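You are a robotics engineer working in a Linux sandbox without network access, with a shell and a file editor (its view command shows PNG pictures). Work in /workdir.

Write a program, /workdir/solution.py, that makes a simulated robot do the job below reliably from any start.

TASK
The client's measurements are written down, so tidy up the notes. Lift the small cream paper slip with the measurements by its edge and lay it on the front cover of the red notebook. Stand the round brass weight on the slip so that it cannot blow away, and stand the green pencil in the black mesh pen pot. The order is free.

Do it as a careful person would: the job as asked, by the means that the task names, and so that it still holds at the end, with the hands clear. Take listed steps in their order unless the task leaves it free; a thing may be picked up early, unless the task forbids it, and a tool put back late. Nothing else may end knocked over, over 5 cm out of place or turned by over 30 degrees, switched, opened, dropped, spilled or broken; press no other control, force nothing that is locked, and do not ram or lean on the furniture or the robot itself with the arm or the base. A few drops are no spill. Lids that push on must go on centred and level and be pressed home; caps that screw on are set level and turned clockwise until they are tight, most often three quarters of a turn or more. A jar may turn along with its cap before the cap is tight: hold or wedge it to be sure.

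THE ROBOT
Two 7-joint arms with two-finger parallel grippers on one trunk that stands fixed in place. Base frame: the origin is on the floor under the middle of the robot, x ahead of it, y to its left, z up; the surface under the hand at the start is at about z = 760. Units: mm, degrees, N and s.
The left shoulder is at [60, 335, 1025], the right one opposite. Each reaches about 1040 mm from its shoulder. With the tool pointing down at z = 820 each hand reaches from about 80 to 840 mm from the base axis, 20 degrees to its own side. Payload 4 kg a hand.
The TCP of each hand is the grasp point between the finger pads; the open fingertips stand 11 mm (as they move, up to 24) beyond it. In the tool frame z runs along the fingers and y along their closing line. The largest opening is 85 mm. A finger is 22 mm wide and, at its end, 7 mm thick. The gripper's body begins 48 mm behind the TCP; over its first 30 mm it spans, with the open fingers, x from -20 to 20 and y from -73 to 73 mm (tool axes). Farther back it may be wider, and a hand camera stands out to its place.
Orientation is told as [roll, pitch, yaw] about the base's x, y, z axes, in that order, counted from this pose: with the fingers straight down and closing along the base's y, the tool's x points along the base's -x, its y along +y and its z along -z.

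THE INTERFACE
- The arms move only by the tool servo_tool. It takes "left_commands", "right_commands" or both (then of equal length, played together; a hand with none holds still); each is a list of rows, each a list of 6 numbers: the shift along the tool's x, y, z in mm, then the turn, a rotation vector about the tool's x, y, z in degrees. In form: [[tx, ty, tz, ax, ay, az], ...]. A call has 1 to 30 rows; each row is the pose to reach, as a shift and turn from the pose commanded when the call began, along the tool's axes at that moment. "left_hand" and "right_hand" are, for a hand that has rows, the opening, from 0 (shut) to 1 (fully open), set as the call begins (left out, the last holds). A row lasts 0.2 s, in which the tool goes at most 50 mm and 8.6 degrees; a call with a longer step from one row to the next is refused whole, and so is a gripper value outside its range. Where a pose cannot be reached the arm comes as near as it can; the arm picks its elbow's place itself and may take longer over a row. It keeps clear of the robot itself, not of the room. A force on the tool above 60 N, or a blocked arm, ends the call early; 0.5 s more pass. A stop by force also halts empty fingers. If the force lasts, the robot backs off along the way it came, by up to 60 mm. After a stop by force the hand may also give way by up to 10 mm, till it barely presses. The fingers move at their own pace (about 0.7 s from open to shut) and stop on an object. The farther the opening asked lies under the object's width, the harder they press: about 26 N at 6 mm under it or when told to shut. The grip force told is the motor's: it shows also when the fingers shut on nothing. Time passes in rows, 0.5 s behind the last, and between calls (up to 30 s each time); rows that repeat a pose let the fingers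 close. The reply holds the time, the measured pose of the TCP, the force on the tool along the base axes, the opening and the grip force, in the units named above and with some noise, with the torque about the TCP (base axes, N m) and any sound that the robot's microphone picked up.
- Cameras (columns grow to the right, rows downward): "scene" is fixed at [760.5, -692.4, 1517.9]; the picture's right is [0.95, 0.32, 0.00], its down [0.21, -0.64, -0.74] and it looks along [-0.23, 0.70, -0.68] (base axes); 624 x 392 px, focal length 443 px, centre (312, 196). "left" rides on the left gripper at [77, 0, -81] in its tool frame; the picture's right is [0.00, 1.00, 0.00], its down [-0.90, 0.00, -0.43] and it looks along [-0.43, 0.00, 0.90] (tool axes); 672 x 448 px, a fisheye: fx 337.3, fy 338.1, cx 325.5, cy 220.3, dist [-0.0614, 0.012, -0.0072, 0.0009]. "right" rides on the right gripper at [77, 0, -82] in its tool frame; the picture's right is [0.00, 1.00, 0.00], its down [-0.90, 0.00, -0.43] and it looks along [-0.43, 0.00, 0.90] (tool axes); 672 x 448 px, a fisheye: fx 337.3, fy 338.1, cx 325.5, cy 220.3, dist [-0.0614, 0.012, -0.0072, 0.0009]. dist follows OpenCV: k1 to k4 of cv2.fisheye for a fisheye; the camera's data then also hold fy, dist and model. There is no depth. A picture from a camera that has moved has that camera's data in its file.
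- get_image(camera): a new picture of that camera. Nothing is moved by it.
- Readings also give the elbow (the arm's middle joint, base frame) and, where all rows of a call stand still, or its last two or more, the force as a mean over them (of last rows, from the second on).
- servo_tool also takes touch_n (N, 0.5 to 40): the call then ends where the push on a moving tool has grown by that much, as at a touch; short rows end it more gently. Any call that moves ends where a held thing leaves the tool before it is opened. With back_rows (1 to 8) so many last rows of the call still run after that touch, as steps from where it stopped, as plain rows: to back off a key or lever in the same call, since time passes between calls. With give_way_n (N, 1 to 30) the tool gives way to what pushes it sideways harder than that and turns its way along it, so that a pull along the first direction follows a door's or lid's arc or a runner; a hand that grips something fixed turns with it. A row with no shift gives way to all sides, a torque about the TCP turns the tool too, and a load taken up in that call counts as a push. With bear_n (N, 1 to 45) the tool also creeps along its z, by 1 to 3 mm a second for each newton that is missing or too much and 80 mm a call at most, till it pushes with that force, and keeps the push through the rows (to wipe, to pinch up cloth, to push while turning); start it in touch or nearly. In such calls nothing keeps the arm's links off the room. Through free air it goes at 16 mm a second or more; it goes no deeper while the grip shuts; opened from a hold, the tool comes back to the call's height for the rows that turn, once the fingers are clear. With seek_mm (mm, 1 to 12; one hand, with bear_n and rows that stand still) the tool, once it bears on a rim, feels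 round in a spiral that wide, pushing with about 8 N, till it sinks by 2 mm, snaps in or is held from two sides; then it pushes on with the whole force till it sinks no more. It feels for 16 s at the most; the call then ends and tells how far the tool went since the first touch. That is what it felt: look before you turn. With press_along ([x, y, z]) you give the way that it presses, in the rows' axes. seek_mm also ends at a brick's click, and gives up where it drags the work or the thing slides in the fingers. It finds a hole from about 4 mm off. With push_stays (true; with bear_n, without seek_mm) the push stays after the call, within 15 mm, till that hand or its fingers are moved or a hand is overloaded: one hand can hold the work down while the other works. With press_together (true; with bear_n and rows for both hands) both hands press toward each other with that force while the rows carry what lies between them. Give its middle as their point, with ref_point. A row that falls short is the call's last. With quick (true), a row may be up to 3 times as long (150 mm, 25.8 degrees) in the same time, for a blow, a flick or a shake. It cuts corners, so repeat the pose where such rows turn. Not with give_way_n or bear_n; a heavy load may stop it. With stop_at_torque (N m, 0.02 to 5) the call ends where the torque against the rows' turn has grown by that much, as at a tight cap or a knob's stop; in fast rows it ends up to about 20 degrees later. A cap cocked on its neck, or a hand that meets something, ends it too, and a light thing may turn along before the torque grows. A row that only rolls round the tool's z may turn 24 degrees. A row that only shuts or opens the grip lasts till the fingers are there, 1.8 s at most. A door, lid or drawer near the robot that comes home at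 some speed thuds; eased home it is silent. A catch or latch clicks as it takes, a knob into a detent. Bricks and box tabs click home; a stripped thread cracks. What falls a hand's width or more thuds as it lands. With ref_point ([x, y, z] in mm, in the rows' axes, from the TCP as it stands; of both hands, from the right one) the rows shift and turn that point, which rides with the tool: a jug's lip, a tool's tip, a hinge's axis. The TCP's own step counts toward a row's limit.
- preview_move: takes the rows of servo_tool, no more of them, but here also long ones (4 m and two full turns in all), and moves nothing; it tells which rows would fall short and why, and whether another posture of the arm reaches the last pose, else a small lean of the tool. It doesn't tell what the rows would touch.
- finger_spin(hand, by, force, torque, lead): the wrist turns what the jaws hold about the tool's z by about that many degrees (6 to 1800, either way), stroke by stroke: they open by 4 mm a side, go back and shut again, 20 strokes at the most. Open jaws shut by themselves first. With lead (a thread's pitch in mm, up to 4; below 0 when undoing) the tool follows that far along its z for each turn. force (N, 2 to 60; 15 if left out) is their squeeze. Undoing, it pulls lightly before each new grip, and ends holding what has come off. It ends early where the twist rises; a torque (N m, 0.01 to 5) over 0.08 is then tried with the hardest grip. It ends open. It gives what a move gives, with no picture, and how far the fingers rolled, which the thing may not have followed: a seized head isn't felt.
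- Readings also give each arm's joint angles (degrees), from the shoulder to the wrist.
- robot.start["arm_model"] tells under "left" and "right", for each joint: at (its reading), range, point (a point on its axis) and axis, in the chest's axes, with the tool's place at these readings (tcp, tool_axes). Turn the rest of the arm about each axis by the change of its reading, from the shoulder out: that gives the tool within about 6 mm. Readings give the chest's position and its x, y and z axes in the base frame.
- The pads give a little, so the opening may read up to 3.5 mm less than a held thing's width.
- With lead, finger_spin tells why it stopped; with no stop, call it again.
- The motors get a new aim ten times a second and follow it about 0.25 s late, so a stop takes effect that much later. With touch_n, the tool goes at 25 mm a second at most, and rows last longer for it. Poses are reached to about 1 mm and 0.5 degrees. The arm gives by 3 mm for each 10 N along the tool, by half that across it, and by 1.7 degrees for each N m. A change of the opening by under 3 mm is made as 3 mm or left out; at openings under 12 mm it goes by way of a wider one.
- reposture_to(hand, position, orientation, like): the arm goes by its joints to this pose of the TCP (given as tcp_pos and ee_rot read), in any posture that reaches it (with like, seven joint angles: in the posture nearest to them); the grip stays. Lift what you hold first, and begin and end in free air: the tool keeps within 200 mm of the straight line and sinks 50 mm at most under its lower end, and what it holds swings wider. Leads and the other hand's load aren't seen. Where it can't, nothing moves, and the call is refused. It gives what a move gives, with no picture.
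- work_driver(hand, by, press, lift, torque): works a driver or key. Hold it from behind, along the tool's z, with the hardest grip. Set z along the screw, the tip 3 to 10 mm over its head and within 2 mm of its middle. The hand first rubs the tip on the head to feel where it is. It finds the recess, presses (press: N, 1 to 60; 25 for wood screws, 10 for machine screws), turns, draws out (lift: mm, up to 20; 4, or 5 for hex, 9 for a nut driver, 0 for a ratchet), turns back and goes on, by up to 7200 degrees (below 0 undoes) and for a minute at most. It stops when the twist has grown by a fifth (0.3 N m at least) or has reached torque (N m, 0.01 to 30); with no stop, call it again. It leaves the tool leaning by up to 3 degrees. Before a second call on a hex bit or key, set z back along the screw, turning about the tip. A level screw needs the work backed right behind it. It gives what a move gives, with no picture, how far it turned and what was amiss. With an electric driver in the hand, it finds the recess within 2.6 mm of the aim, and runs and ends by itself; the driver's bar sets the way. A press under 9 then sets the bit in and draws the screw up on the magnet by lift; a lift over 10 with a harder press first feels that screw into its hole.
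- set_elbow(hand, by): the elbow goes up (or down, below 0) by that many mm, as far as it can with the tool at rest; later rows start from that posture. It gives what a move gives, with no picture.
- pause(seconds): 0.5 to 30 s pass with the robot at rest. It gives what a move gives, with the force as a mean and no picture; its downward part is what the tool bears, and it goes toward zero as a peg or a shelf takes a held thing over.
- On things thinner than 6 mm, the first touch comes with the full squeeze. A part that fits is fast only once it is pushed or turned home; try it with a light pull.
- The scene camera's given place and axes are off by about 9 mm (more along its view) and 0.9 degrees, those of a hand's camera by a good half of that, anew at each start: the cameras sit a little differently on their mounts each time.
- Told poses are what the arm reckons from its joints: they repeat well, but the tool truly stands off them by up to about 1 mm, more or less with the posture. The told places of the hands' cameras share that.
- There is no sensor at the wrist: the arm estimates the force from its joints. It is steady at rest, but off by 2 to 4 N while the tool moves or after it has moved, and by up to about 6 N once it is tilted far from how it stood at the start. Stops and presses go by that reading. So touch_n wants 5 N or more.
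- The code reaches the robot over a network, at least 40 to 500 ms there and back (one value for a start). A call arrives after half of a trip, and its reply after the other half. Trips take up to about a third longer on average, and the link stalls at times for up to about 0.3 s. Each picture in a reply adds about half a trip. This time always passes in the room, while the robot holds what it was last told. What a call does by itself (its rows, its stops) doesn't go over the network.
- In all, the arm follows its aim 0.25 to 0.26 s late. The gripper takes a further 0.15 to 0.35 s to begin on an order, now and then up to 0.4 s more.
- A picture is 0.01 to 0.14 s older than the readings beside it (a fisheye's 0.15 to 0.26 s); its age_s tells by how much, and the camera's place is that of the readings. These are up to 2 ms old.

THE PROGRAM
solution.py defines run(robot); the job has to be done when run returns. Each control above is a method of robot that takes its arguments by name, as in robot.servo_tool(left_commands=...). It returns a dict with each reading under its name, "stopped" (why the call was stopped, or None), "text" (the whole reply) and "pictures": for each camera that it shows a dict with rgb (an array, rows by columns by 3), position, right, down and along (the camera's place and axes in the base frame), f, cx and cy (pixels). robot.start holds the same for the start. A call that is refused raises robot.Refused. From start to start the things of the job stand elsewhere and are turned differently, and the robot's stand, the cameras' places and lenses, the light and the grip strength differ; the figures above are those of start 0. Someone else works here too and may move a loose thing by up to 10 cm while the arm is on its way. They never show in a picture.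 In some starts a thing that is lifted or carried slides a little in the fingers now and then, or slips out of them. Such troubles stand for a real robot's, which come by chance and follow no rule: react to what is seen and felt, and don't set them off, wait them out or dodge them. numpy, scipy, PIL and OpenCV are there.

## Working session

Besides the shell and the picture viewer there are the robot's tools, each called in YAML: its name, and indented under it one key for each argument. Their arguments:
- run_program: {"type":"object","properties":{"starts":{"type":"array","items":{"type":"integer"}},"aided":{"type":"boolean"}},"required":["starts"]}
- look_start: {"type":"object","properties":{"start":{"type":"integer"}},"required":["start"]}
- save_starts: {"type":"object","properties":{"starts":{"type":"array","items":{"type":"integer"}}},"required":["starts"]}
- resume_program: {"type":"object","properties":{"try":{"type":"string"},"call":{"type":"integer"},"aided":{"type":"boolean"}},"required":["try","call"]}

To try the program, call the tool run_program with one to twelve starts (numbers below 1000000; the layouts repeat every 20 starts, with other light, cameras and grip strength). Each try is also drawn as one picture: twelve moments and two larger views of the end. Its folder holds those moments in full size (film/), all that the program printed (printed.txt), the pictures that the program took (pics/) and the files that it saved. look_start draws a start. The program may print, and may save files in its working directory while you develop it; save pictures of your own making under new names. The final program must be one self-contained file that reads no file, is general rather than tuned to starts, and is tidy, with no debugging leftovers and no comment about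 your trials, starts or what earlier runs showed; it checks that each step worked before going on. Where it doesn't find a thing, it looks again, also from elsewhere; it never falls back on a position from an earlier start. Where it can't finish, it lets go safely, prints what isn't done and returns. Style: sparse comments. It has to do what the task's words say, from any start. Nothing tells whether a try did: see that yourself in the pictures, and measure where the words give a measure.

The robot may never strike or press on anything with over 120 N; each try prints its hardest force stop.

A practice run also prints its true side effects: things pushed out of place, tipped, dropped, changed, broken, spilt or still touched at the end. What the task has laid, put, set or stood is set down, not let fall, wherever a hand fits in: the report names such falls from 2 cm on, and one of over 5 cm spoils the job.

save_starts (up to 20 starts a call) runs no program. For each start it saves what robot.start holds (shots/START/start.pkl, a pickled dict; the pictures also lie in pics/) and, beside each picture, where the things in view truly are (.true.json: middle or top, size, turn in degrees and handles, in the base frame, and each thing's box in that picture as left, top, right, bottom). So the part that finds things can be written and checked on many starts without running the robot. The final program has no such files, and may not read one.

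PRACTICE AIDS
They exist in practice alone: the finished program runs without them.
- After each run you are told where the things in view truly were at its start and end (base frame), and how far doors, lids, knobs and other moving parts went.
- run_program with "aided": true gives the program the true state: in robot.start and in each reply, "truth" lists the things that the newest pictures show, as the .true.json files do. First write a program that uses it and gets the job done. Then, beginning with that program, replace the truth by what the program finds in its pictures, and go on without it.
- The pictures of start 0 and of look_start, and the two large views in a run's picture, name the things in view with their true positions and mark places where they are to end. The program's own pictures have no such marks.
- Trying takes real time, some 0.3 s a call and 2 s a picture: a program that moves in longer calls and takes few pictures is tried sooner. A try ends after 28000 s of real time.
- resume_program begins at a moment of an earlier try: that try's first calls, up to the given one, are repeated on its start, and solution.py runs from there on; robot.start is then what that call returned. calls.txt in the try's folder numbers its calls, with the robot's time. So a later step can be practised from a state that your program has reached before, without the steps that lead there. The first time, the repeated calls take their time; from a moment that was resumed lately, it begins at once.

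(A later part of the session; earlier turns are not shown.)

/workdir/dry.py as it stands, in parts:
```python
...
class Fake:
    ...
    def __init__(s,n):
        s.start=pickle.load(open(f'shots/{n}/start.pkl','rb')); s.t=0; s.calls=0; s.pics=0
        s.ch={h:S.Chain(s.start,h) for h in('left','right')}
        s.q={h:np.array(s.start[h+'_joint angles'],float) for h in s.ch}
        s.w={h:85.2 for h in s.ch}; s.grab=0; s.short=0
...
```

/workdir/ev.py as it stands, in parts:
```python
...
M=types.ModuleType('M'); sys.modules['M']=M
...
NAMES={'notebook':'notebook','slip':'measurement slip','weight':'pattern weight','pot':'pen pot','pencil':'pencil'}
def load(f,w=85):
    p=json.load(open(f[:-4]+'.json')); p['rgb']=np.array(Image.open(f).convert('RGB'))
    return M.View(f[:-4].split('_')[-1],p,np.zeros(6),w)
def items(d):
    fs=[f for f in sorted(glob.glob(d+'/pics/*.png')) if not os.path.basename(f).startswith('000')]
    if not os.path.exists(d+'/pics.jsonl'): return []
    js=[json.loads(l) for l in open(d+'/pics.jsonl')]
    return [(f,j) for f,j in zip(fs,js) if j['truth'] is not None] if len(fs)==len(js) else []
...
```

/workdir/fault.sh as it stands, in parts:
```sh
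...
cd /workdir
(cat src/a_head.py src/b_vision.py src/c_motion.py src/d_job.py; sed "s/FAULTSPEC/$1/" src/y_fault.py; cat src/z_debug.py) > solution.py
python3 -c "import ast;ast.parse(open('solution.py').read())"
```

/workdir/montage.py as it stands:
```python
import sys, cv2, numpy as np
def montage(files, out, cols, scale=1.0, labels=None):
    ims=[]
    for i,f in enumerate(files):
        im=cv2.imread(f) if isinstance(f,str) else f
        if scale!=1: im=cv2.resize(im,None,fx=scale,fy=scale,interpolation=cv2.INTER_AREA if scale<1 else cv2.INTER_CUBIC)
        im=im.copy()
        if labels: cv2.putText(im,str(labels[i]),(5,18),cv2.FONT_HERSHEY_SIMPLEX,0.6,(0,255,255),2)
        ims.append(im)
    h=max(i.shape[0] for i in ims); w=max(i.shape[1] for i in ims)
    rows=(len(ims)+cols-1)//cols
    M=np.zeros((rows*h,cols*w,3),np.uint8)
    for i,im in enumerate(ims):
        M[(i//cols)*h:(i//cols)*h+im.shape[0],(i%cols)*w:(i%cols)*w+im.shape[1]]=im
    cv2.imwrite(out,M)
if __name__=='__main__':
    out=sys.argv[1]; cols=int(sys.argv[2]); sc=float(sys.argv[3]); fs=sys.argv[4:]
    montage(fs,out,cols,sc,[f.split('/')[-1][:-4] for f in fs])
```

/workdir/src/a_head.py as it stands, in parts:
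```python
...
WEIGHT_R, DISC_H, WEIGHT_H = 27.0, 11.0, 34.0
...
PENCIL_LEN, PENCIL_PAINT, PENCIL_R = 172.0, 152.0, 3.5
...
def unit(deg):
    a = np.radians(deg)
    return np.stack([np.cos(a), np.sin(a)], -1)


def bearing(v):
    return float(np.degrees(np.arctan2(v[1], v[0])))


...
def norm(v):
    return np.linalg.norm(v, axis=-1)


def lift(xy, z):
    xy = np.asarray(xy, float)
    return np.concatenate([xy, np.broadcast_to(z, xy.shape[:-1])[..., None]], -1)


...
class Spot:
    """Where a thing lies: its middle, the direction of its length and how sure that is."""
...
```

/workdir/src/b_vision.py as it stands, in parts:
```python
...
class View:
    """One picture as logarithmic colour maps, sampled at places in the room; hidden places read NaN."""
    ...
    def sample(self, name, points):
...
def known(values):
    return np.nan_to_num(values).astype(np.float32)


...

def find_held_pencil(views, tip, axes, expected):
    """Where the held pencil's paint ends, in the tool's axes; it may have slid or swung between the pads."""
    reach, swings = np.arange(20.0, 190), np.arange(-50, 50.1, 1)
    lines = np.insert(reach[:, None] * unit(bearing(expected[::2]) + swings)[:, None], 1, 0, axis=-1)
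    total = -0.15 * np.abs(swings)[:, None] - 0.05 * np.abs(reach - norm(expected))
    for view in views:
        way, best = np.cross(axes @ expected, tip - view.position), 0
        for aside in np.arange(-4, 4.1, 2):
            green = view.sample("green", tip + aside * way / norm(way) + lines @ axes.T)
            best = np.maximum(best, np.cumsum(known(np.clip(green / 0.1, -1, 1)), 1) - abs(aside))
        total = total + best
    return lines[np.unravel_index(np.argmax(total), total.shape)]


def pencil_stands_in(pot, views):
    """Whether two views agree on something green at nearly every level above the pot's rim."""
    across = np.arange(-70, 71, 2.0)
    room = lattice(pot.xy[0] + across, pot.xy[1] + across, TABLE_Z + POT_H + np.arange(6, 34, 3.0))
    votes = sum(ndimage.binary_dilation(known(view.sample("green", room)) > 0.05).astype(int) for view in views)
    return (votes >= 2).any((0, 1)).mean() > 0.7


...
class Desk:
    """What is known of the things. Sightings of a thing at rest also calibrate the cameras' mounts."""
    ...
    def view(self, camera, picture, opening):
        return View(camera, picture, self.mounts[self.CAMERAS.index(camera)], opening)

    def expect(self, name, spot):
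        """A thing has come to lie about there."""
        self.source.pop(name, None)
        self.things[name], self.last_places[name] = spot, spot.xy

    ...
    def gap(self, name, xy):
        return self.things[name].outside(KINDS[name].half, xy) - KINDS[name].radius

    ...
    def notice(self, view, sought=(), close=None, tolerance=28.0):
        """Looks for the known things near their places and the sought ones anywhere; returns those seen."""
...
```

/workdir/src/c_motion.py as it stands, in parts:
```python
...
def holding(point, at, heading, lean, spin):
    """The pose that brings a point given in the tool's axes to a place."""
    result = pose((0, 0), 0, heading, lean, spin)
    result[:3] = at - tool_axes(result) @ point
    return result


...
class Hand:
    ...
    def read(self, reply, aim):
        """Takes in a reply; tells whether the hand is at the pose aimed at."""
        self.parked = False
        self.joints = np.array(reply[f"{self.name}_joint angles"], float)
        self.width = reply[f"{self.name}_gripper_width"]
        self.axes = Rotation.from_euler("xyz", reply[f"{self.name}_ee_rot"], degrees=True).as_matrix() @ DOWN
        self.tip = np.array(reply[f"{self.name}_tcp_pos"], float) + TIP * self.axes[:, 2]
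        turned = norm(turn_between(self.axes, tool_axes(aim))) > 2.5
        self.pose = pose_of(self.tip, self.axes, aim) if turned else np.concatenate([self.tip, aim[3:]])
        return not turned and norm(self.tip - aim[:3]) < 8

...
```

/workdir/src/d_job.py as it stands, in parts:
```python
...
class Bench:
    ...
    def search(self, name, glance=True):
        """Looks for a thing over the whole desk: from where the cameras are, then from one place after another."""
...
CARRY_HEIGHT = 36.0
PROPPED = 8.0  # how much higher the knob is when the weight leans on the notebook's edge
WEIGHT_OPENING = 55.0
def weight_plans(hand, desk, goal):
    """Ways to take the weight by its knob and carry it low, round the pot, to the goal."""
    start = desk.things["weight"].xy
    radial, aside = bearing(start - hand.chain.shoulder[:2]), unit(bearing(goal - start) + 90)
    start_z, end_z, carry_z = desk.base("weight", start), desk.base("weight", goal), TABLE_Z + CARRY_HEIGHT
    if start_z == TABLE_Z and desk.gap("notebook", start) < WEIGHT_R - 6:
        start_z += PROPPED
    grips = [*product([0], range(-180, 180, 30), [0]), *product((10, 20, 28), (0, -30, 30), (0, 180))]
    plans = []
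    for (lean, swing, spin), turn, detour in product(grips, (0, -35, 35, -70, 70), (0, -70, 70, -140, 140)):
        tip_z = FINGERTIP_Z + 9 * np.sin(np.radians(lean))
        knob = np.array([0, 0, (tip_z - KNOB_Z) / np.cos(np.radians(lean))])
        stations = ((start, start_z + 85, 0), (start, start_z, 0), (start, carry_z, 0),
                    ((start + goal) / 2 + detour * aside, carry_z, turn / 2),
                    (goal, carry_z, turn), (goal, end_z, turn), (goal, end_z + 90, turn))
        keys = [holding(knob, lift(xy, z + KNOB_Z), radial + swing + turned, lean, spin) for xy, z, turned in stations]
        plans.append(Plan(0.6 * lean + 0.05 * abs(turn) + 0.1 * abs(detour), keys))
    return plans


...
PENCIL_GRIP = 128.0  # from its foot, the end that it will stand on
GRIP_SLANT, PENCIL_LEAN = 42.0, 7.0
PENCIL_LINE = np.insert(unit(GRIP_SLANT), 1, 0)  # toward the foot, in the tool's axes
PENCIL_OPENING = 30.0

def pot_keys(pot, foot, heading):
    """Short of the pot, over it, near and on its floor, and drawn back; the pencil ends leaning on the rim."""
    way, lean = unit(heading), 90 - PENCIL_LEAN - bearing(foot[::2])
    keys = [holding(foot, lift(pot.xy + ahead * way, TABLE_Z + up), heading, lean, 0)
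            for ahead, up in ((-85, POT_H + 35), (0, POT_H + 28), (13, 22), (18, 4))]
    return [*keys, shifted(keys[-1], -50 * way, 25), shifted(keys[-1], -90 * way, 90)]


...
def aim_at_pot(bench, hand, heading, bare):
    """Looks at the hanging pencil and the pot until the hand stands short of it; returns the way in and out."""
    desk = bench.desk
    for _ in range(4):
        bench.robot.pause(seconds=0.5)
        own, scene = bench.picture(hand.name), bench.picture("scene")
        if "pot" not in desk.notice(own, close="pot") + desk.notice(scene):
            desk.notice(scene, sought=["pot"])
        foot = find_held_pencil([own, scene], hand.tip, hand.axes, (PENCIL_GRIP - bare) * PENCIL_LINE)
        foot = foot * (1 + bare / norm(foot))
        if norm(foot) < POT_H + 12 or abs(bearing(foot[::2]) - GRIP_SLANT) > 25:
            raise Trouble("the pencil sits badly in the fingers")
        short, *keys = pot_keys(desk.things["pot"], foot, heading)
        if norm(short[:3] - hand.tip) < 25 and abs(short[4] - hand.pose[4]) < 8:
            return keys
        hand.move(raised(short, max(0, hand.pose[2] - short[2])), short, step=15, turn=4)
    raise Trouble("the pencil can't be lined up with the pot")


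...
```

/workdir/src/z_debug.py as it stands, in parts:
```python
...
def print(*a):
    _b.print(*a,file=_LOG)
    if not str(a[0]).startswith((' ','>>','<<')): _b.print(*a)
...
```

```bash
cd /workdir && P=runs/017_start37/pics; python3 montage.py tmp/m.png 2 1.0 $P/120_right.png $P/121_scene.png $P/124_right.png $P/125_scene.png; python3 -c "
from PIL import Image
im=Image.open('$P/000_scene.png'); print(im.size)
"; cat $P/000_scene.json | head -30; ls shots/3; python3 - <<'E'
import json,glob
for s in range(60):
    f=glob.glob(f'/workdir/shots/{s}/**/*scene*.true.json',recursive=True)
    if s==3: print(open(f[0]).read()[:1500])
E
```

```text
(624, 392)
{"position": [782.2, 466.7, 1613.2], "right": [-0.803, 0.596, 0.0], "down": [0.4677, 0.6301, -0.6198], "along": [-0.3694, -0.4977, -0.7848], "f": 417.6, "cx": 312.0, "cy": 196.0, "age_s": 0.063}pics
start.pkl
{"time_s": 0.0, "things": [{"name": "measurement slip", "centre": [750.0, 90.0, 760.0], "corners": [[815.0, 154.0, 760.0], [711.0, 172.0, 760.0], [685.0, 26.0, 760.0], [789.0, 8.0, 760.0]], "top_z": 760.0, "own_corners": [[685.0, 26.0, 760.0], [789.0, 8.0, 760.0], [815.0, 154.0, 760.0], [711.0, 172.0, 760.0]], "lies_open": 1.0, "box": [329, 291, 413, 363]}, {"name": "notebook", "centre": [569.0, 41.0, 766.0], "size": [155.0, 210.0, 13.0], "yaw": 11.0, "tilt": 0, "foot_top_z": [760.0, 773.0], "box": [316, 220, 411, 279]}, {"name": "pattern weight", "centre": [721.0, -186.0, 777.0], "size": [54.0, 54.0, 34.0], "yaw": 137.0, "tilt": 0, "foot_top_z": [760.0, 794.0], "box": [236, 271, 261, 294]}, {"name": "pencil", "centre": [450.0, -171.0, 763.0], "size": [7.0, 8.0, 172.0], "yaw": -90.0, "tilt": 90, "foot_top_z": [760.0, 767.0], "box": [260, 191, 321, 204]}, {"name": "pen pot", "centre": [606.0, -308.0, 809.0], "size":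 [80.0, 80.0, 98.0], "yaw": 119.0, "tilt": 0, "foot_top_z": [760.0, 858.0], "box": [192, 193, 235, 246]}]}
```

View /workdir/tmp/m.png

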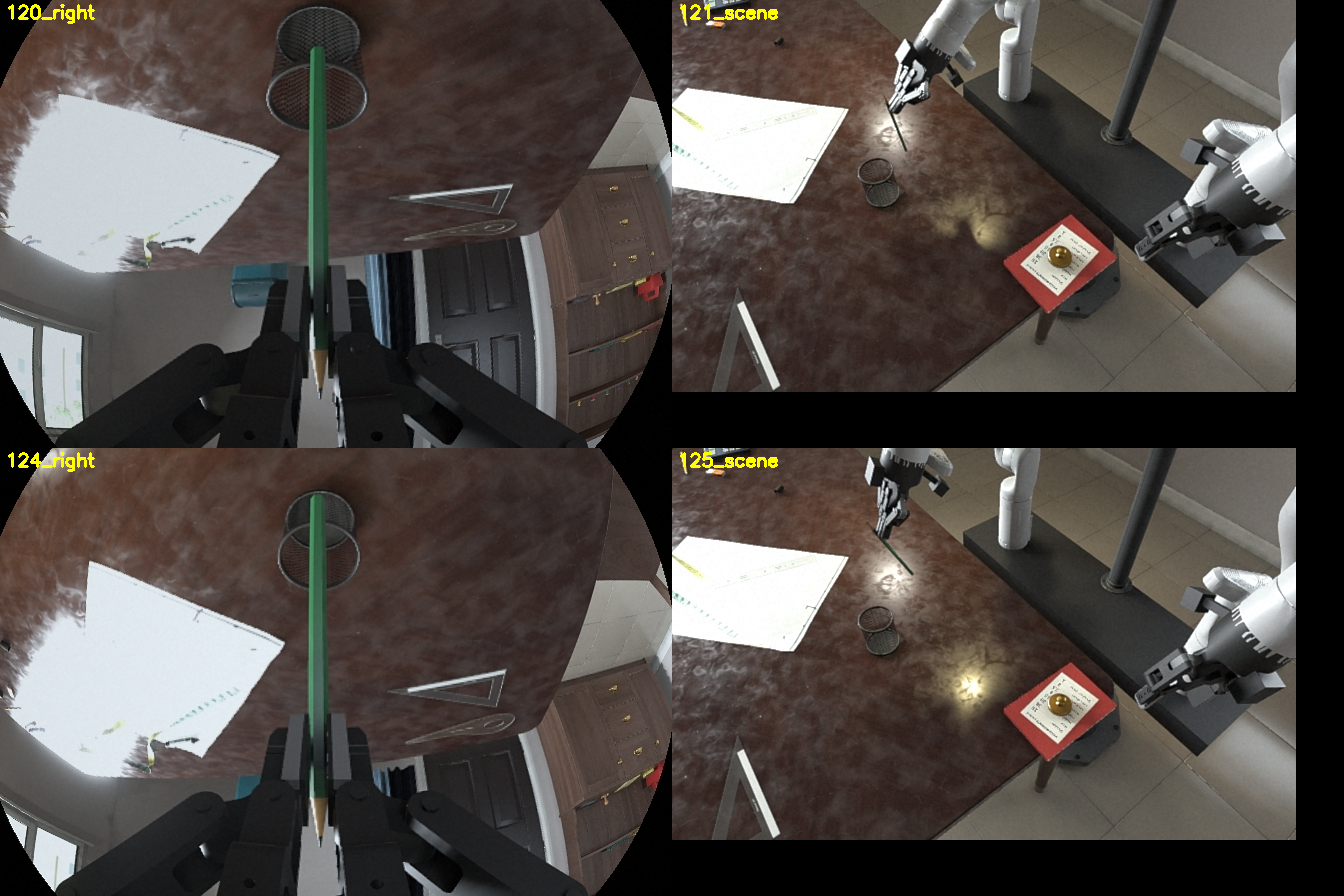

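```bash
cd /workdir && cat ev.py; cat runs/017_start37/pics/120_right.json; head -c 600 runs/017_start37/pics.jsonl; echo; head -5 runs/017_start37/calls.txt; nproc
```

```text
"""Detector regression on pictures of aided runs: python3 ev.py kind,kind run_dirs..."""
import sys, json, glob, os, numpy as np, warnings, pickle
from PIL import Image
from multiprocessing import Pool
warnings.simplefilter('ignore')
import cv2; cv2.setNumThreads(1)
S={}; import types
M=types.ModuleType('M'); sys.modules['M']=M
exec(compile(open('src/a_head.py').read()+open('src/b_vision.py').read(),'vis','exec'),M.__dict__)
NAMES={'notebook':'notebook','slip':'measurement slip','weight':'pattern weight','pot':'pen pot','pencil':'pencil'}
def load(f,w=85):
    p=json.load(open(f[:-4]+'.json')); p['rgb']=np.array(Image.open(f).convert('RGB'))
    return M.View(f[:-4].split('_')[-1],p,np.zeros(6),w)
def items(d):
    fs=[f for f in sorted(glob.glob(d+'/pics/*.png')) if not os.path.basename(f).startswith('000')]
    if not os.path.exists(d+'/pics.jsonl'): return []
    js=[json.loads(l) for l in open(d+'/pics.jsonl')]
    return [(f,j) for f,j in zip(fs,js) if j['truth'] is not None] if len(fs)==len(js) else []
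def one(a):
    f,j,kinds=a; v=load(f,j['w'] if j['w'] is not None else 85); out=[]
    T={t['name']:t for t in j['truth']}
    for k in kinds:
        K=M.KINDS[k]; t=T.get(NAMES[k]); z=760+K.level
        if t and k in('slip','weight','pencil'):
            foot=t['foot_top_z'][0] if 'foot_top_z' in t else t['centre'][2]
            if 770<foot<776: z+=13
            elif foot>776 or (k=='pencil' and t['tilt']<80): t=dict(t,air=True)
        s=K.find(v,M.WORK_AREA,z)
        err=vis=dist=None
        if t:
            c=np.array(t['centre'][:2]); err=float(np.linalg.norm(s.xy-c)); dist=float(np.linalg.norm(M.lift(c,z)-v.position))
            ang={'slip':M.bearing(np.subtract(t['own_corners'][3],t['own_corners'][0])) if k=='slip' else 0,'notebook':t.get('yaw',0)+90,'pencil':90}.get(k,0)
            pts=M.Spot(c,ang).world(M.outline(np.array(K.half)+K.radius+6,10)[0])
            vis=0. if t.get('air') else float(np.isfinite(v.sample('red',M.lift(pts,z))).mean())
        out.append((f,k,s.score,err,vis,dist,s.angle,s.xy.round().tolist()))
    return out
if __name__=='__main__':
    kinds=sys.argv[1].split(','); its=[(f,j,kinds) for d in sys.argv[2:] for f,j in items(d)]
    with Pool(2) as p: R=sum(p.map(one,its,4),[])
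    pickle.dump(R,open('tmp/ev.pkl','wb'))
    for k in kinds:
        sure=M.KINDS[k].sure; r=[x for x in R if x[1]==k]
        lim=lambda x:55 if 'scene' in x[0] else 22+0.02*(x[5] or 0)
        false=sorted([x for x in r if x[3] is None or x[3]>lim(x)],key=lambda x:-x[2])
        close=[x for x in r if x[4]==1 and x[5]<400]; scene=[x for x in r if x[4]==1 and 'scene' in x[0]]
        hit=lambda x,f=1:x[2]>=sure*f and x[3]<=lim(x)
        print(f'== {k}: close {sum(hit(x,.8) for x in close)}/{len(close)} scene {sum(map(hit,scene))}/{len(scene)} sure={sure}')
        short=lambda x:x[0].replace('runs/','').replace('/pics','').replace('start','')[:-4]
        print('  worst close:',[(short(x),round(x[2],2),round(x[3])) for x in sorted(close,key=lambda x:x[2])[:6]])
        print('  top false:',[(short(x),round(x[2],2),x[3] and round(x[3]),x[7]) for x in false[:6]])
        if k=='pencil': print('  flipped:',[(short(x),round(x[2],2)) for x in r if x[3] is not None and x[3]<60 and x[2]>.6 and abs(M.wrap(x[6]-270))>90])
{"position": [405.6, -149.2, 1048.0], "right": [0.2476, 0.9689, 0.0007], "down": [0.3845, -0.0989, 0.9178], "along": [0.8893, -0.227, -0.397], "f": 337.3, "cx": 325.5, "cy": 220.3, "fy": 338.1, "dist": [-0.0614, 0.012, -0.0072, 0.0009], "model": "fisheye", "age_s": 0.223}{"n": 4, "camera": "right", "w": 85.3, "truth": [{"name": "measurement slip", "centre": [700.0, 140.0, 760.0], "corners": [[765.0, 204.0, 760.0], [661.0, 222.0, 760.0], [635.0, 76.0, 760.0], [739.0, 58.0, 760.0]], "top_z": 760.0, "own_corners": [[635.0, 76.0, 760.0], [739.0, 58.0, 760.0], [765.0, 204.0, 760.0], [661.0, 222.0, 760.0]], "lies_open": 1.0}, {"name": "notebook", "centre": [370.0, 204.0, 766.0], "size": [155.0, 210.0, 13.0], "yaw": 90.0, "tilt": 0, "foot_top_z": [760.0, 773.0]}, {"name":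 "pattern weight", "centre": [763.0, -83.0, 777.0], "size": [54.0, 54.0, 34.0], "yaw": 132.0, "ti
1 7.3 s reposture_to
2 16.5 s reposture_to
3 17.9 s pause
4 18.4 s get_image
5 26.3 s reposture_to
2
```

```bash
cd /workdir && cat > held_collect.py <<'E'
import sys,glob,pickle,re,numpy as np
from multiprocessing import Pool
from ev import *
def go(d):
    its=items(d)
    if not its: return []
    n=int(re.search(r'start(\d+)',d).group(1))
    st=pickle.load(open(f'shots/{n}/start.pkl','rb'))
    desk=M.Desk(); out=[]
    def pic(f):
        p=json.load(open(f[:-4]+'.json')); p['rgb']=np.array(Image.open(f).convert('RGB')); return p
    for c in M.Desk.CAMERAS: desk.notice(desk.view(c,pic(f'{d}/pics/000_{c}.png'),85),sought=M.KINDS,tolerance=60)
    last={}
    for i,(f,j) in enumerate(its):
        T={t['name']:t for t in j['truth']}
        for k,nm in NAMES.items():
            if nm in T:
                c=np.array(T[nm]['centre'])
                if k in last and np.linalg.norm(c-last[k])>4: desk.expect(k,M.Spot(c[:2]))
                last[k]=c
        cam=j['camera']; v=desk.view(cam,pic(f),j['w'] or 85)
        if cam!='scene' and j['w'] and 2.5<j['w']<11 and 'pencil' in T and T['pencil']['tilt']<50 and T['pencil']['centre'][2]>900 and its[i+1][1]['camera']=='scene':
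            sp=st['pictures'][cam]; A0=np.array([sp[k] for k in('right','down','along')]).T
            D=np.diag([-1.,1,-1]); Ac=D.T@A0; pc=D.T@(np.array(sp['position'])-st[cam+'_tcp_pos'])
            axes=v.told[1]@Ac.T; tip=v.told[0]-axes@pc+24.3*axes[:,2]
            out.append((f,[(cam,pic(f),desk.mounts[M.Desk.CAMERAS.index(cam)].copy(),j['w']),('scene',pic(its[i+1][0]),desk.mounts[2].copy(),None)],tip,axes,T['pencil']))
        desk.notice(v)
        if out and i>len(its)-5: break
    return out
if __name__=='__main__':
    with Pool(2) as p: R=sum(p.map(go,sys.argv[1:],1),[])
    pickle.dump(R,open('tmp/held.pkl','wb')); print(len(R))
E
time OMP_NUM_THREADS=1 python3 held_collect.py runs/01[1-7]_*
```

```text
53
real	2m54.330s
user	5m31.546s
sys	0m5.949s
```

```bash
cd /workdir && cat > held_ev.py <<'E'
import pickle,numpy as np
from ev import *
R=pickle.load(open('tmp/held.pkl','rb'))
V=[[M.View(*a) for a in r[1]] for r in R]
def test(f,exp,label,verbose=False):
    E=[]
    for r,views in zip(R,V):
        _,_,tip,axes,t=r
        foot=f(views,tip,axes,exp)
        c=(np.array(t['centre'])-tip)@axes
        # true foot: along the tilt
        w=tip+axes@foot
        h=M.unit(M.bearing(axes[:,2])); d=np.r_[-h*np.sin(np.radians(t['tilt'])),-np.cos(np.radians(t['tilt']))]
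        tf=np.array(t['centre'])+86*d
        E.append([(w-tf)[:2]@h,(w-tf)[2]])
    E=np.array(E); n=np.linalg.norm(E,axis=1); o=np.argsort(-n)[:4]
    print(label,'median',np.median(E,0).round(1),'n>8:',(n>8).sum(),[(R[i][0][5:-10].replace('/pics',''),E[i].round().tolist()) for i in o])
L=np.insert(M.unit(42.),1,0)
for lab,exp in (('exact',128*L),('short',108*L),('long',145*L),('+15',128*np.insert(M.unit(57.),1,0)),('-15',128*np.insert(M.unit(27.),1,0))):
    test(M.find_held_pencil,exp,lab)
E
python3 held_ev.py
python3 - <<'E'
p='src/b_vision.py'; s=open(p).read()
old=s[s.index('def find_held_pencil'):s.index('def pencil_stands_in')]
new='''def find_held_pencil(views, tip, axes, expected):
    """Where the held pencil's paint ends, in the tool's axes; it may have slid or swung between the pads."""
    reach, swings = np.arange(20.0, PENCIL_LEN), np.arange(-50, 50.1, 1)
    lines = np.insert(reach[:, None] * unit(bearing(expected[::2]) + swings)[:, None], 1, 0, axis=-1)
    points = tip + lines @ axes.T
    total = -0.15 * np.abs(swings)[:, None] - 0.05 * np.abs(reach - norm(expected))
    for view in views:
        rays = (points - view.position) / norm(points - view.position)[..., None]
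        spans = norm(np.gradient(rays, axis=1))  # a line counts by its length in the picture
        way, best = np.cross(axes @ expected, tip - view.position), 0
        for aside in np.arange(-4, 4.1, 2):
            green = known(np.clip(view.sample("green", points + aside * way / norm(way)) / 0.1, -1, 1))
            best = np.maximum(best, np.cumsum(green * spans / spans.mean(), 1) - abs(aside))
        total = total + best
    return lines[np.unravel_index(np.argmax(total), total.shape)]


'''
open(p,'w').write(s.replace(old,new))
E
echo NEW; python3 held_ev.py
```

```text
exact median [-0.2 -5.9] n>8: 16 [('017_start37/120', [41.0, -61.0]), ('017_start37/128', [39.0, -62.0]), ('014_start11/097', [39.0, -62.0]), ('012_start7/098', [38.0, -60.0])]
short median [-0.2 -5.9] n>8: 16 [('017_start37/120', [41.0, -61.0]), ('017_start37/128', [39.0, -62.0]), ('014_start11/097', [39.0, -62.0]), ('012_start7/098', [38.0, -60.0])]
long median [-0.5 -6.8] n>8: 19 [('017_start37/120', [41.0, -61.0]), ('017_start37/128', [39.0, -62.0]), ('014_start11/097', [39.0, -62.0]), ('012_start7/098', [38.0, -60.0])]
+15 median [-0.2 -6.2] n>8: 18 [('017_start37/120', [41.0, -61.0]), ('017_start37/128', [39.0, -62.0]), ('014_start11/097', [39.0, -62.0]), ('012_start7/098', [38.0, -60.0])]
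-15 median [ 0.1 -5.9] n>8: 16 [('017_start37/120', [41.0, -61.0]), ('017_start37/128', [39.0, -62.0]), ('014_start11/097', [39.0, -62.0]), ('012_start7/098', [38.0, -60.0])]
NEW
exact median [-1.1 -5.2] n>8: 13 [('015_start20/117', [-3.0, -44.0]), ('015_start20/113', [0.0, -29.0]), ('016_start5/118', [-6.0, -13.0]), ('015_start5/099', [-6.0, -13.0])]
short median [-1.1 -5.2] n>8: 13 [('015_start20/117', [-3.0, -44.0]), ('015_start20/113', [0.0, -29.0]), ('016_start5/118', [-6.0, -13.0]), ('015_start5/099', [-6.0, -13.0])]
long median [-1.5 -5.5] n>8: 13 [('015_start20/117', [-3.0, -44.0]), ('015_start20/113', [0.0, -29.0]), ('013_start15/030', [-2.0, -16.0]), ('016_start5/118', [-6.0, -14.0])]
+15 median [-1.5 -5.5] n>8: 15 [('015_start20/117', [-3.0, -44.0]), ('015_start20/113', [-3.0, -31.0]), ('013_start15/030', [-2.0, -16.0]), ('016_start5/118', [-6.0, -14.0])]
-15 median [-1.  -4.6] n>8: 12 [('015_start20/117', [-3.0, -44.0]), ('015_start20/113', [0.0, -28.0]), ('015_start5/099', [-6.0, -13.0]), ('016_start5/118', [-6.0, -11.0])]
```

```bash
cd /workdir && cat > tmp/hv.py <<'E'
import pickle,sys,numpy as np
sys.path.insert(0,'.')
from ev import *
R=pickle.load(open('tmp/held.pkl','rb'))
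rows=[]
for r in R:
    if any(k in r[0] for k in sys.argv[1:]):
        row=[]
        for a in r[1]:
            v=M.View(*a); g=np.nan_to_num(v.maps['green'])
            im=a[1]['rgb']; gi=np.clip(128+g*640,0,255).astype(np.uint8)
            if a[0]=='scene':
                x,y,z=(r[2]-v.position)@v.axes; u,w=int(312+v.lens['f']*x/z),int(196+v.lens['f']*y/z)
                sl=(slice(max(w-20,0),max(w-20,0)+100),slice(max(u-50,0),max(u-50,0)+100))
            else: sl=(slice(0,300),slice(175,475))
            row+=[cv2.resize(im[sl],(300,300),interpolation=cv2.INTER_NEAREST),cv2.resize(np.dstack([gi[sl]]*3),(300,300),interpolation=cv2.INTER_NEAREST)]
        rows.append(np.hstack(row))
Image.fromarray(np.vstack(rows)).save('tmp/m.png')
E
python3 tmp/hv.py 015_start20/pics/113 015_start5/ 013_start15/ ; grep "find_held\|true centre" runs/015_start20/log.txt runs/014_start11/log.txt
```

```text
runs/015_start20/log.txt:     find_held_pencil [111.14533927   0.         115.09436805]
runs/015_start20/log.txt:     true centre in tool [29.  -0.7 31.8] tilt 7 foot z [890.0, 1061.0] est foot [ 697.2 -261.3  858.5]
runs/015_start20/log.txt:     find_held_pencil [125.73316505   0.         130.20050386]
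runs/015_start20/log.txt:     true centre in tool [28.2 -0.9 30.4] tilt 11 foot z [923.0, 1094.0] est foot [ 689.  -264.3  870.9]
runs/014_start11/log.txt:     find_held_pencil [100.15474094   0.         160.28109017]
runs/014_start11/log.txt:     true centre in tool [27.4  0.1 30.8] tilt 8 foot z [891.0, 1062.0] est foot [ 670.1 -193.8  831. ]
runs/014_start11/log.txt:     find_held_pencil [93.51417404  0.         90.30558816]
runs/014_start11/log.txt:     true centre in tool [27.6  0.1 31.1] tilt 24 foot z [959.0, 1120.0] est foot [ 605.3 -177.4  958. ]
runs/014_start11/log.txt:     find_held_pencil [92.63098834  0.         92.63098834]
runs/014_start11/log.txt:     true centre in tool [27.1  0.  30.4] tilt 10 foot z [895.0, 1065.0] est foot [ 627.1 -185.2  890.6]
```

View /workdir/tmp/m.png

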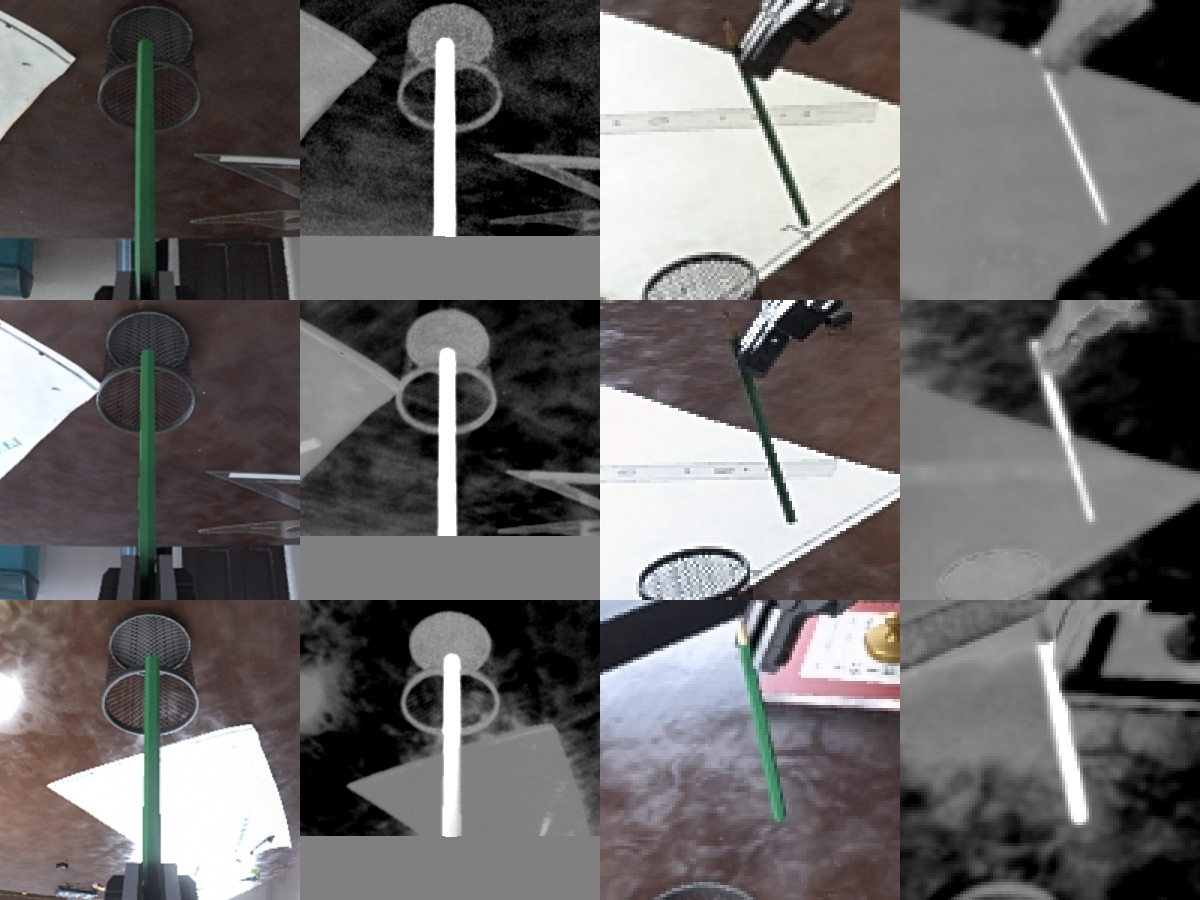

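```bash
cd /workdir && cat > tmp/hv2.py <<'E'
import sys; sys.path.insert(0,'.')
exec(open('held_ev.py').read().split("L=np.insert")[0])
from M import *
def make(mode):
  def f(views, tip, axes, expected):
    reach, swings = np.arange(20.0, PENCIL_LEN), np.arange(-50, 50.1, 1)
    lines = np.insert(reach[:, None] * unit(bearing(expected[::2]) + swings)[:, None], 1, 0, axis=-1)
    points = tip + lines @ axes.T
    total = -0.15 * np.abs(swings)[:, None] - 0.05 * np.abs(reach - norm(expected))
    for view in views:
        rays = (points - view.position) / norm(points - view.position)[..., None]
        spans = norm(np.gradient(rays, axis=1))
        way, best = np.cross(axes @ expected, tip - view.position), 0
        G=[view.sample("green", points + aside * way / norm(way)) for aside in np.arange(-4, 4.1, 2)]
        lvl=mode(np.array(G))
        for aside,g in zip(np.arange(-4, 4.1, 2),G):
            green = known(np.clip((g-lvl) / 0.1, -1, 1))
            best = np.maximum(best, np.cumsum(green * spans / spans.mean(), 1) - abs(aside))
        total = total + best
    return lines[np.unravel_index(np.argmax(total), total.shape)]
  return f
L=np.insert(M.unit(42.),1,0)
for lab,mode in (('.05',lambda G:.05),('.08',lambda G:.08),('.12',lambda G:.12),('p',lambda G:max(.05,.35*np.nanpercentile(G,99.5)))):
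    for l2,exp in (('exact',128*L),('+15 long',145*np.insert(M.unit(57.),1,0)),('-15 short',108*np.insert(M.unit(27.),1,0))):
        test(make(mode),exp,lab+' '+l2)
E
python3 tmp/hv2.py
```

```text
.05 exact median [-0.8 -3.8] n>8: 3 [('017_start36/127', [0.0, -8.0]), ('012_start8/095', [-1.0, -8.0]), ('016_start5/118', [1.0, -8.0]), ('015_start21/100', [1.0, -8.0])]
.05 +15 long median [-0.8 -4.9] n>8: 8 [('012_start7/098', [24.0, -42.0]), ('017_start37/128', [22.0, -36.0]), ('017_start37/120', [9.0, -17.0]), ('014_start11/097', [5.0, -14.0])]
.05 -15 short median [-0.8 -2.7] n>8: 9 [('012_start7/098', [-28.0, 34.0]), ('014_start11/097', [-27.0, 33.0]), ('017_start37/128', [-23.0, 27.0]), ('017_start37/120', [-23.0, 26.0])]
.08 exact median [-0.9 -2.8] n>8: 2 [('017_start36/127', [0.0, -8.0]), ('012_start8/095', [-1.0, -8.0]), ('015_start21/100', [1.0, -8.0]), ('017_start33/114', [-1.0, -7.0])]
.08 +15 long median [-0.2 -4.9] n>8: 10 [('017_start38/131', [25.0, -44.0]), ('013_start2/047', [26.0, -42.0]), ('012_start7/098', [24.0, -42.0]), ('014_start2/101', [25.0, -40.0])]
.08 -15 short median [-0.7 -2.4] n>8: 11 [('012_start7/098', [-28.0, 34.0]), ('013_start11/029', [-27.0, 34.0]), ('014_start2/101', [-27.0, 33.0]), ('017_start37/128', [-26.0, 33.0])]
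.12 exact median [-1.8 -2.8] n>8: 0 [('012_start8/095', [-1.0, -7.0]), ('012_start13/105', [-0.0, -7.0]), ('015_start21/100', [1.0, -7.0]), ('017_start36/127', [-2.0, -6.0])]
.12 +15 long median [ 0.3 -5.1] n>8: 15 [('017_start38/131', [25.0, -44.0]), ('013_start2/047', [26.0, -42.0]), ('012_start17/097', [24.0, -43.0]), ('012_start7/098', [24.0, -42.0])]
.12 -15 short median [-1.5 -1.3] n>8: 16 [('012_start11/138', [-28.0, 35.0]), ('017_start38/131', [-27.0, 35.0]), ('013_start11/029', [-27.0, 34.0]), ('017_start37/124', [-18.0, 38.0])]
p exact median [-1.  -2.1] n>8: 0 [('013_start2/047', [-6.0, 4.0]), ('012_start8/095', [2.0, -6.0]), ('015_start21/100', [1.0, -7.0]), ('013_start11/029', [-0.0, 6.0])]
p +15 long median [-0.9 -3.6] n>8: 4 [('012_start7/098', [24.0, -41.0]), ('017_start37/128', [21.0, -35.0]), ('017_start37/120', [9.0, -16.0]), ('014_start11/097', [5.0, -14.0])]
p -15 short median [-0.7 -1.4] n>8: 6 [('017_start37/128', [-26.0, 33.0]), ('017_start37/120', [-27.0, 32.0]), ('012_start7/098', [-25.0, 30.0]), ('014_start11/097', [-19.0, 22.0])]
```

```bash
cd /workdir && sed -i "s/^for lab,mode in .*/for lab,mode in (('p0',lambda G:.35*np.nanpercentile(G,99.5)),('p0.3max',lambda G:.3*np.nanmax(G)),('p0.4',lambda G:.45*np.nanpercentile(G,99.5))):/" tmp/hv2.py && python3 tmp/hv2.py; python3 tmp/hv.py 012_start7/pics/098 017_start37/pics/120 014_start11/pics/097
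```

```text
p0 exact median [-0.8 -2.1] n>8: 0 [('013_start2/047', [-6.0, 4.0]), ('012_start8/095', [2.0, -6.0]), ('015_start21/100', [1.0, -7.0]), ('014_start11/097', [0.0, 6.0])]
p0 +15 long median [-0.9 -3.1] n>8: 2 [('012_start7/098', [24.0, -41.0]), ('017_start37/128', [21.0, -35.0]), ('013_start2/047', [-6.0, 4.0]), ('012_start8/095', [2.0, -6.0])]
p0 -15 short median [-0.6 -1.4] n>8: 5 [('017_start37/128', [-26.0, 33.0]), ('012_start7/098', [-25.0, 30.0]), ('014_start11/097', [1.0, 9.0]), ('017_start36/127', [0.0, -8.0])]
p0.3max exact median [-1. -2.] n>8: 0 [('013_start2/047', [-6.0, 4.0]), ('012_start8/095', [2.0, -6.0]), ('015_start21/100', [1.0, -7.0]), ('015_start24/096', [-5.0, -4.0])]
p0.3max +15 long median [-0.9 -3.1] n>8: 3 [('012_start7/098', [24.0, -41.0]), ('017_start37/128', [21.0, -35.0]), ('014_start11/097', [5.0, -14.0]), ('013_start2/047', [-6.0, 4.0])]
p0.3max -15 short median [-0.7 -1.4] n>8: 6 [('017_start37/128', [-26.0, 33.0]), ('017_start37/120', [-27.0, 32.0]), ('012_start7/098', [-25.0, 30.0]), ('014_start11/097', [-23.0, 28.0])]
p0.4 exact median [-0.9 -1.8] n>8: 0 [('013_start2/047', [-5.0, 5.0]), ('013_start11/029', [-0.0, 6.0]), ('016_start24/116', [-5.0, -3.0]), ('012_start10/098', [-4.0, -5.0])]
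p0.4 +15 long median [-0.8 -2.8] n>8: 3 [('012_start7/098', [24.0, -40.0]), ('017_start37/128', [21.0, -34.0]), ('014_start11/097', [6.0, -13.0]), ('013_start2/047', [-5.0, 5.0])]
p0.4 -15 short median [-0.6 -0.4] n>8: 5 [('017_start37/120', [-27.0, 32.0]), ('017_start37/128', [-25.0, 31.0]), ('012_start7/098', [-24.0, 29.0]), ('014_start11/097', [-16.0, 18.0])]
```

View /workdir/tmp/m.png

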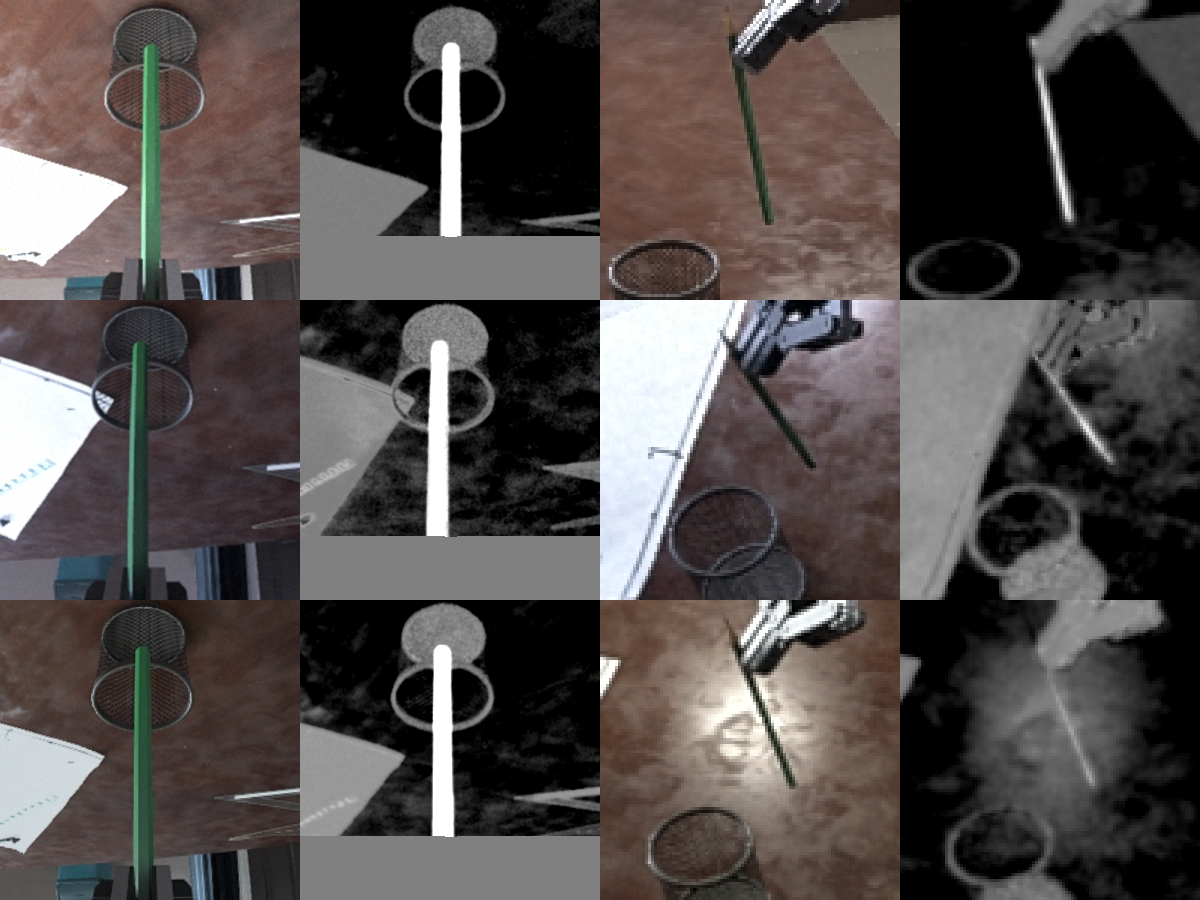

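```bash
cd /workdir && sed -i "s/np.arange(-4, 4.1, 2)/np.arange(-8, 8.1, 2)/g; s/^for lab,mode in .*/for lab,mode in (('p0',lambda G:.35*np.nanpercentile(G,99.5)),('p0.4',lambda G:.45*np.nanpercentile(G,99.5))):/" tmp/hv2.py && python3 tmp/hv2.py; sed -i "s|(g-lvl) / 0.1|(g-lvl) / max(lvl,0.03)|" tmp/hv2.py; python3 tmp/hv2.py
```

```text
p0 exact median [-2.4 -1.8] n>8: 2 [('013_start11/029', [-7.0, 6.0]), ('017_start38/131', [-7.0, 5.0]), ('014_start11/097', [-6.0, 4.0]), ('013_start2/047', [-6.0, 4.0])]
p0 +15 long median [-2.  -2.3] n>8: 3 [('013_start11/029', [-7.0, 5.0]), ('017_start37/124', [-5.0, 6.0]), ('017_start38/131', [-7.0, 5.0]), ('014_start11/101', [-4.0, 6.0])]
p0 -15 short median [-1.9 -1.4] n>8: 6 [('013_start11/029', [-6.0, 12.0]), ('014_start11/097', [-5.0, 10.0]), ('014_start11/101', [-2.0, 11.0]), ('017_start38/131', [-7.0, 6.0])]
p0.4 exact median [-2.  -1.8] n>8: 3 [('013_start11/029', [-7.0, 6.0]), ('017_start38/131', [-7.0, 5.0]), ('014_start11/097', [-6.0, 5.0]), ('013_start2/047', [-5.0, 5.0])]
p0.4 +15 long median [-1.9 -1.8] n>8: 4 [('013_start11/029', [-7.0, 5.0]), ('017_start37/124', [-5.0, 6.0]), ('017_start38/131', [-7.0, 5.0]), ('017_start37/132', [-5.0, 6.0])]
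p0.4 -15 short median [-2.1 -0.2] n>8: 6 [('017_start37/128', [-25.0, 31.0]), ('013_start11/029', [-6.0, 12.0]), ('014_start11/101', [-2.0, 12.0]), ('014_start11/097', [-5.0, 10.0])]
p0 exact median [-2.3 -1.8] n>8: 3 [('013_start11/029', [-6.0, 8.0]), ('014_start11/097', [-6.0, 7.0]), ('014_start11/101', [-1.0, 8.0]), ('013_start2/047', [-5.0, 5.0])]
p0 +15 long median [-1.9 -2.7] n>8: 1 [('013_start11/029', [-7.0, 5.0]), ('017_start38/131', [-7.0, 4.0]), ('014_start11/101', [-4.0, 6.0]), ('014_start11/097', [-6.0, 4.0])]
p0 -15 short median [-2.2 -1.1] n>8: 5 [('013_start11/029', [-5.0, 14.0]), ('014_start11/097', [-5.0, 12.0]), ('014_start11/101', [0.0, 11.0]), ('017_start38/131', [-7.0, 6.0])]
p0.4 exact median [-2.8 -0.9] n>8: 4 [('013_start11/029', [-6.0, 8.0]), ('014_start11/097', [-6.0, 8.0]), ('014_start11/101', [-1.0, 8.0]), ('017_start38/131', [-7.0, 5.0])]
p0.4 +15 long median [-3.  -1.8] n>8: 7 [('013_start11/029', [-7.0, 5.0]), ('017_start37/124', [-5.0, 6.0]), ('014_start11/101', [-4.0, 7.0]), ('017_start38/131', [-7.0, 5.0])]
p0.4 -15 short median [-2.7  0.5] n>8: 5 [('013_start11/029', [-5.0, 14.0]), ('014_start11/101', [-1.0, 14.0]), ('014_start11/097', [-5.0, 12.0]), ('017_start38/131', [-7.0, 6.0])]
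```

```bash
cd /workdir && python3 - <<'E'
p='src/b_vision.py'; s=open(p).read()
old=s[s.index('def find_held_pencil'):s.index('def pencil_stands_in')]
new='''def find_held_pencil(views, pivot, axes, expected):
    """The way from the pivot to the end of the held pencil's paint, in the tool's axes."""
    reach, swings, asides = np.arange(20.0, PENCIL_LEN), np.arange(-50, 50.1, 1), np.arange(-6, 6.1, 2)
    lines = np.insert(reach[:, None] * unit(bearing(expected[::2]) + swings)[:, None], 1, 0, axis=-1)
    points = pivot + lines @ axes.T
    total = -0.15 * np.abs(swings)[:, None] - 0.05 * np.abs(reach - norm(expected))
    for view in views:
        rays = points - view.position
        spans = norm(np.gradient(rays / norm(rays)[..., None], axis=1))  # lines count by their length in the picture
        way = np.cross(axes @ expected, pivot - view.position)
        green = view.sample("green", points + asides[:, None, None, None] * way / norm(way))
        paint = known(np.clip((green - 0.35 * np.percentile(known(green), 99.5)) / 0.1, -1, 1))
        fit = np.cumsum(paint * spans / spans.mean(), 2) - np.abs(asides)[:, None, None]
        total = total + np.maximum(fit.max(0), 0)
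    return lines[np.unravel_index(np.argmax(total), total.shape)]


'''
open(p,'w').write(s.replace(old,new))
p='src/d_job.py'; s=open(p).read()
s=s.replace('''PENCIL_LINE = np.insert(unit(GRIP_SLANT), 1, 0)  # toward the foot, in the tool's axes
''','''PENCIL_PIVOT = np.array([-3.0, 0.0, 3.3])  # where it passes the fingertips, in the tool's axes
PENCIL_LINE = np.insert(unit(GRIP_SLANT), 1, 0)  # from there toward its foot
''')
s=s.replace("keys = [holding(foot, lift(pot.xy","keys = [holding(PENCIL_PIVOT + foot, lift(pot.xy")
s=s.replace('''        foot = find_held_pencil([own, scene], hand.tip, hand.axes, (PENCIL_GRIP - bare) * PENCIL_LINE)
''','''        pivot = hand.tip + hand.axes @ PENCIL_PIVOT
        foot = find_held_pencil([own, scene], pivot, hand.axes, (PENCIL_GRIP - bare) * PENCIL_LINE)
''')
s=s.replace('desk.gap("notebook", start) < WEIGHT_R - 6','desk.gap("notebook", start) < WEIGHT_R - 3').replace('PROPPED = 8.0','PROPPED = 7.0')
open(p,'w').write(s)
E
sed -i 's/foot=f(views,tip,axes,exp)/tip=tip+axes@[-3,0,3.3]; foot=f(views,tip,axes,exp)/' held_ev.py; python3 held_ev.py
python3 - <<'E'
import sys,glob; sys.path.insert(0,'/workdir')
import os; os.chdir('/workdir')
from ev import *
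best=[]
for d in glob.glob('runs/017*'):
    for f,j in items(d):
        t=[x for x in j['truth'] if x['name']=='pattern weight']
        if t and j['camera']!='scene':
            v=json.load(open(f[:-4]+'.json')); r=np.array(t[0]['centre'])-v['position']
            A=np.array([v[k] for k in('right','down','along')]); x,y,z=A@r
            th=np.arctan2(np.hypot(x,y),z); 
            u=v['cx']+v['f']*th*(1-.06*th*th)*x/np.hypot(x,y); w=v['cy']+v['f']*th*(1-.06*th*th)*y/np.hypot(x,y)
            el=np.degrees(np.arctan2(-r[2],np.hypot(*r[:2])))
            if 40<u<630 and 40<w<240 and el<50: best.append((np.linalg.norm(r)+el*4,f,int(u),int(w),el))
best.sort()
Image.fromarray(np.hstack([cv2.resize(np.array(Image.open(f).convert('RGB'))[w-35:w+35,u-35:u+35],(280,280),interpolation=cv2.INTER_CUBIC) for _,f,u,w,_ in best[:4]])).save('tmp/m.png'); print(best[:4])
E
```

```text
exact median [-0.1 -3.2] n>8: 0 [('013_start15/030', [1.0, -8.0]), ('012_start8/095', [1.0, -7.0]), ('015_start21/100', [1.0, -7.0]), ('017_start33/114', [-1.0, -6.0])]
short median [-0.1 -3.2] n>8: 0 [('013_start15/030', [1.0, -8.0]), ('012_start8/095', [1.0, -7.0]), ('015_start21/100', [1.0, -7.0]), ('017_start33/114', [-1.0, -6.0])]
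long median [-0.  -3.2] n>8: 0 [('013_start15/030', [1.0, -8.0]), ('012_start8/095', [1.0, -7.0]), ('015_start21/100', [1.0, -7.0]), ('017_start33/114', [-1.0, -6.0])]
+15 median [-0.6 -3.6] n>8: 0 [('013_start15/030', [1.0, -8.0]), ('012_start8/095', [1.0, -7.0]), ('015_start21/100', [1.0, -7.0]), ('012_start10/098', [-4.0, -5.0])]
-15 median [ 0.2 -3.1] n>8: 1 [('017_start36/127', [2.0, -11.0]), ('012_start8/095', [1.0, -7.0]), ('013_start15/030', [1.0, -7.0]), ('015_start21/100', [1.0, -7.0])]
[(np.float64(592.3049685720408), 'runs/017_start27/pics/024_left.png', 560, 95, np.float64(49.40819387002568)), (np.float64(599.4278084215275), 'runs/017_start24/pics/036_left.png', 580, 80, np.float64(46.12396856109159)), (np.float64(605.7546459789835), 'runs/017_start37/pics/039_left.png', 588, 52, np.float64(43.98752434394602)), (np.float64(651.2409590240869), 'runs/017_start24/pics/019_left.png', 123, 212, np.float64(48.476799219142926))]
```

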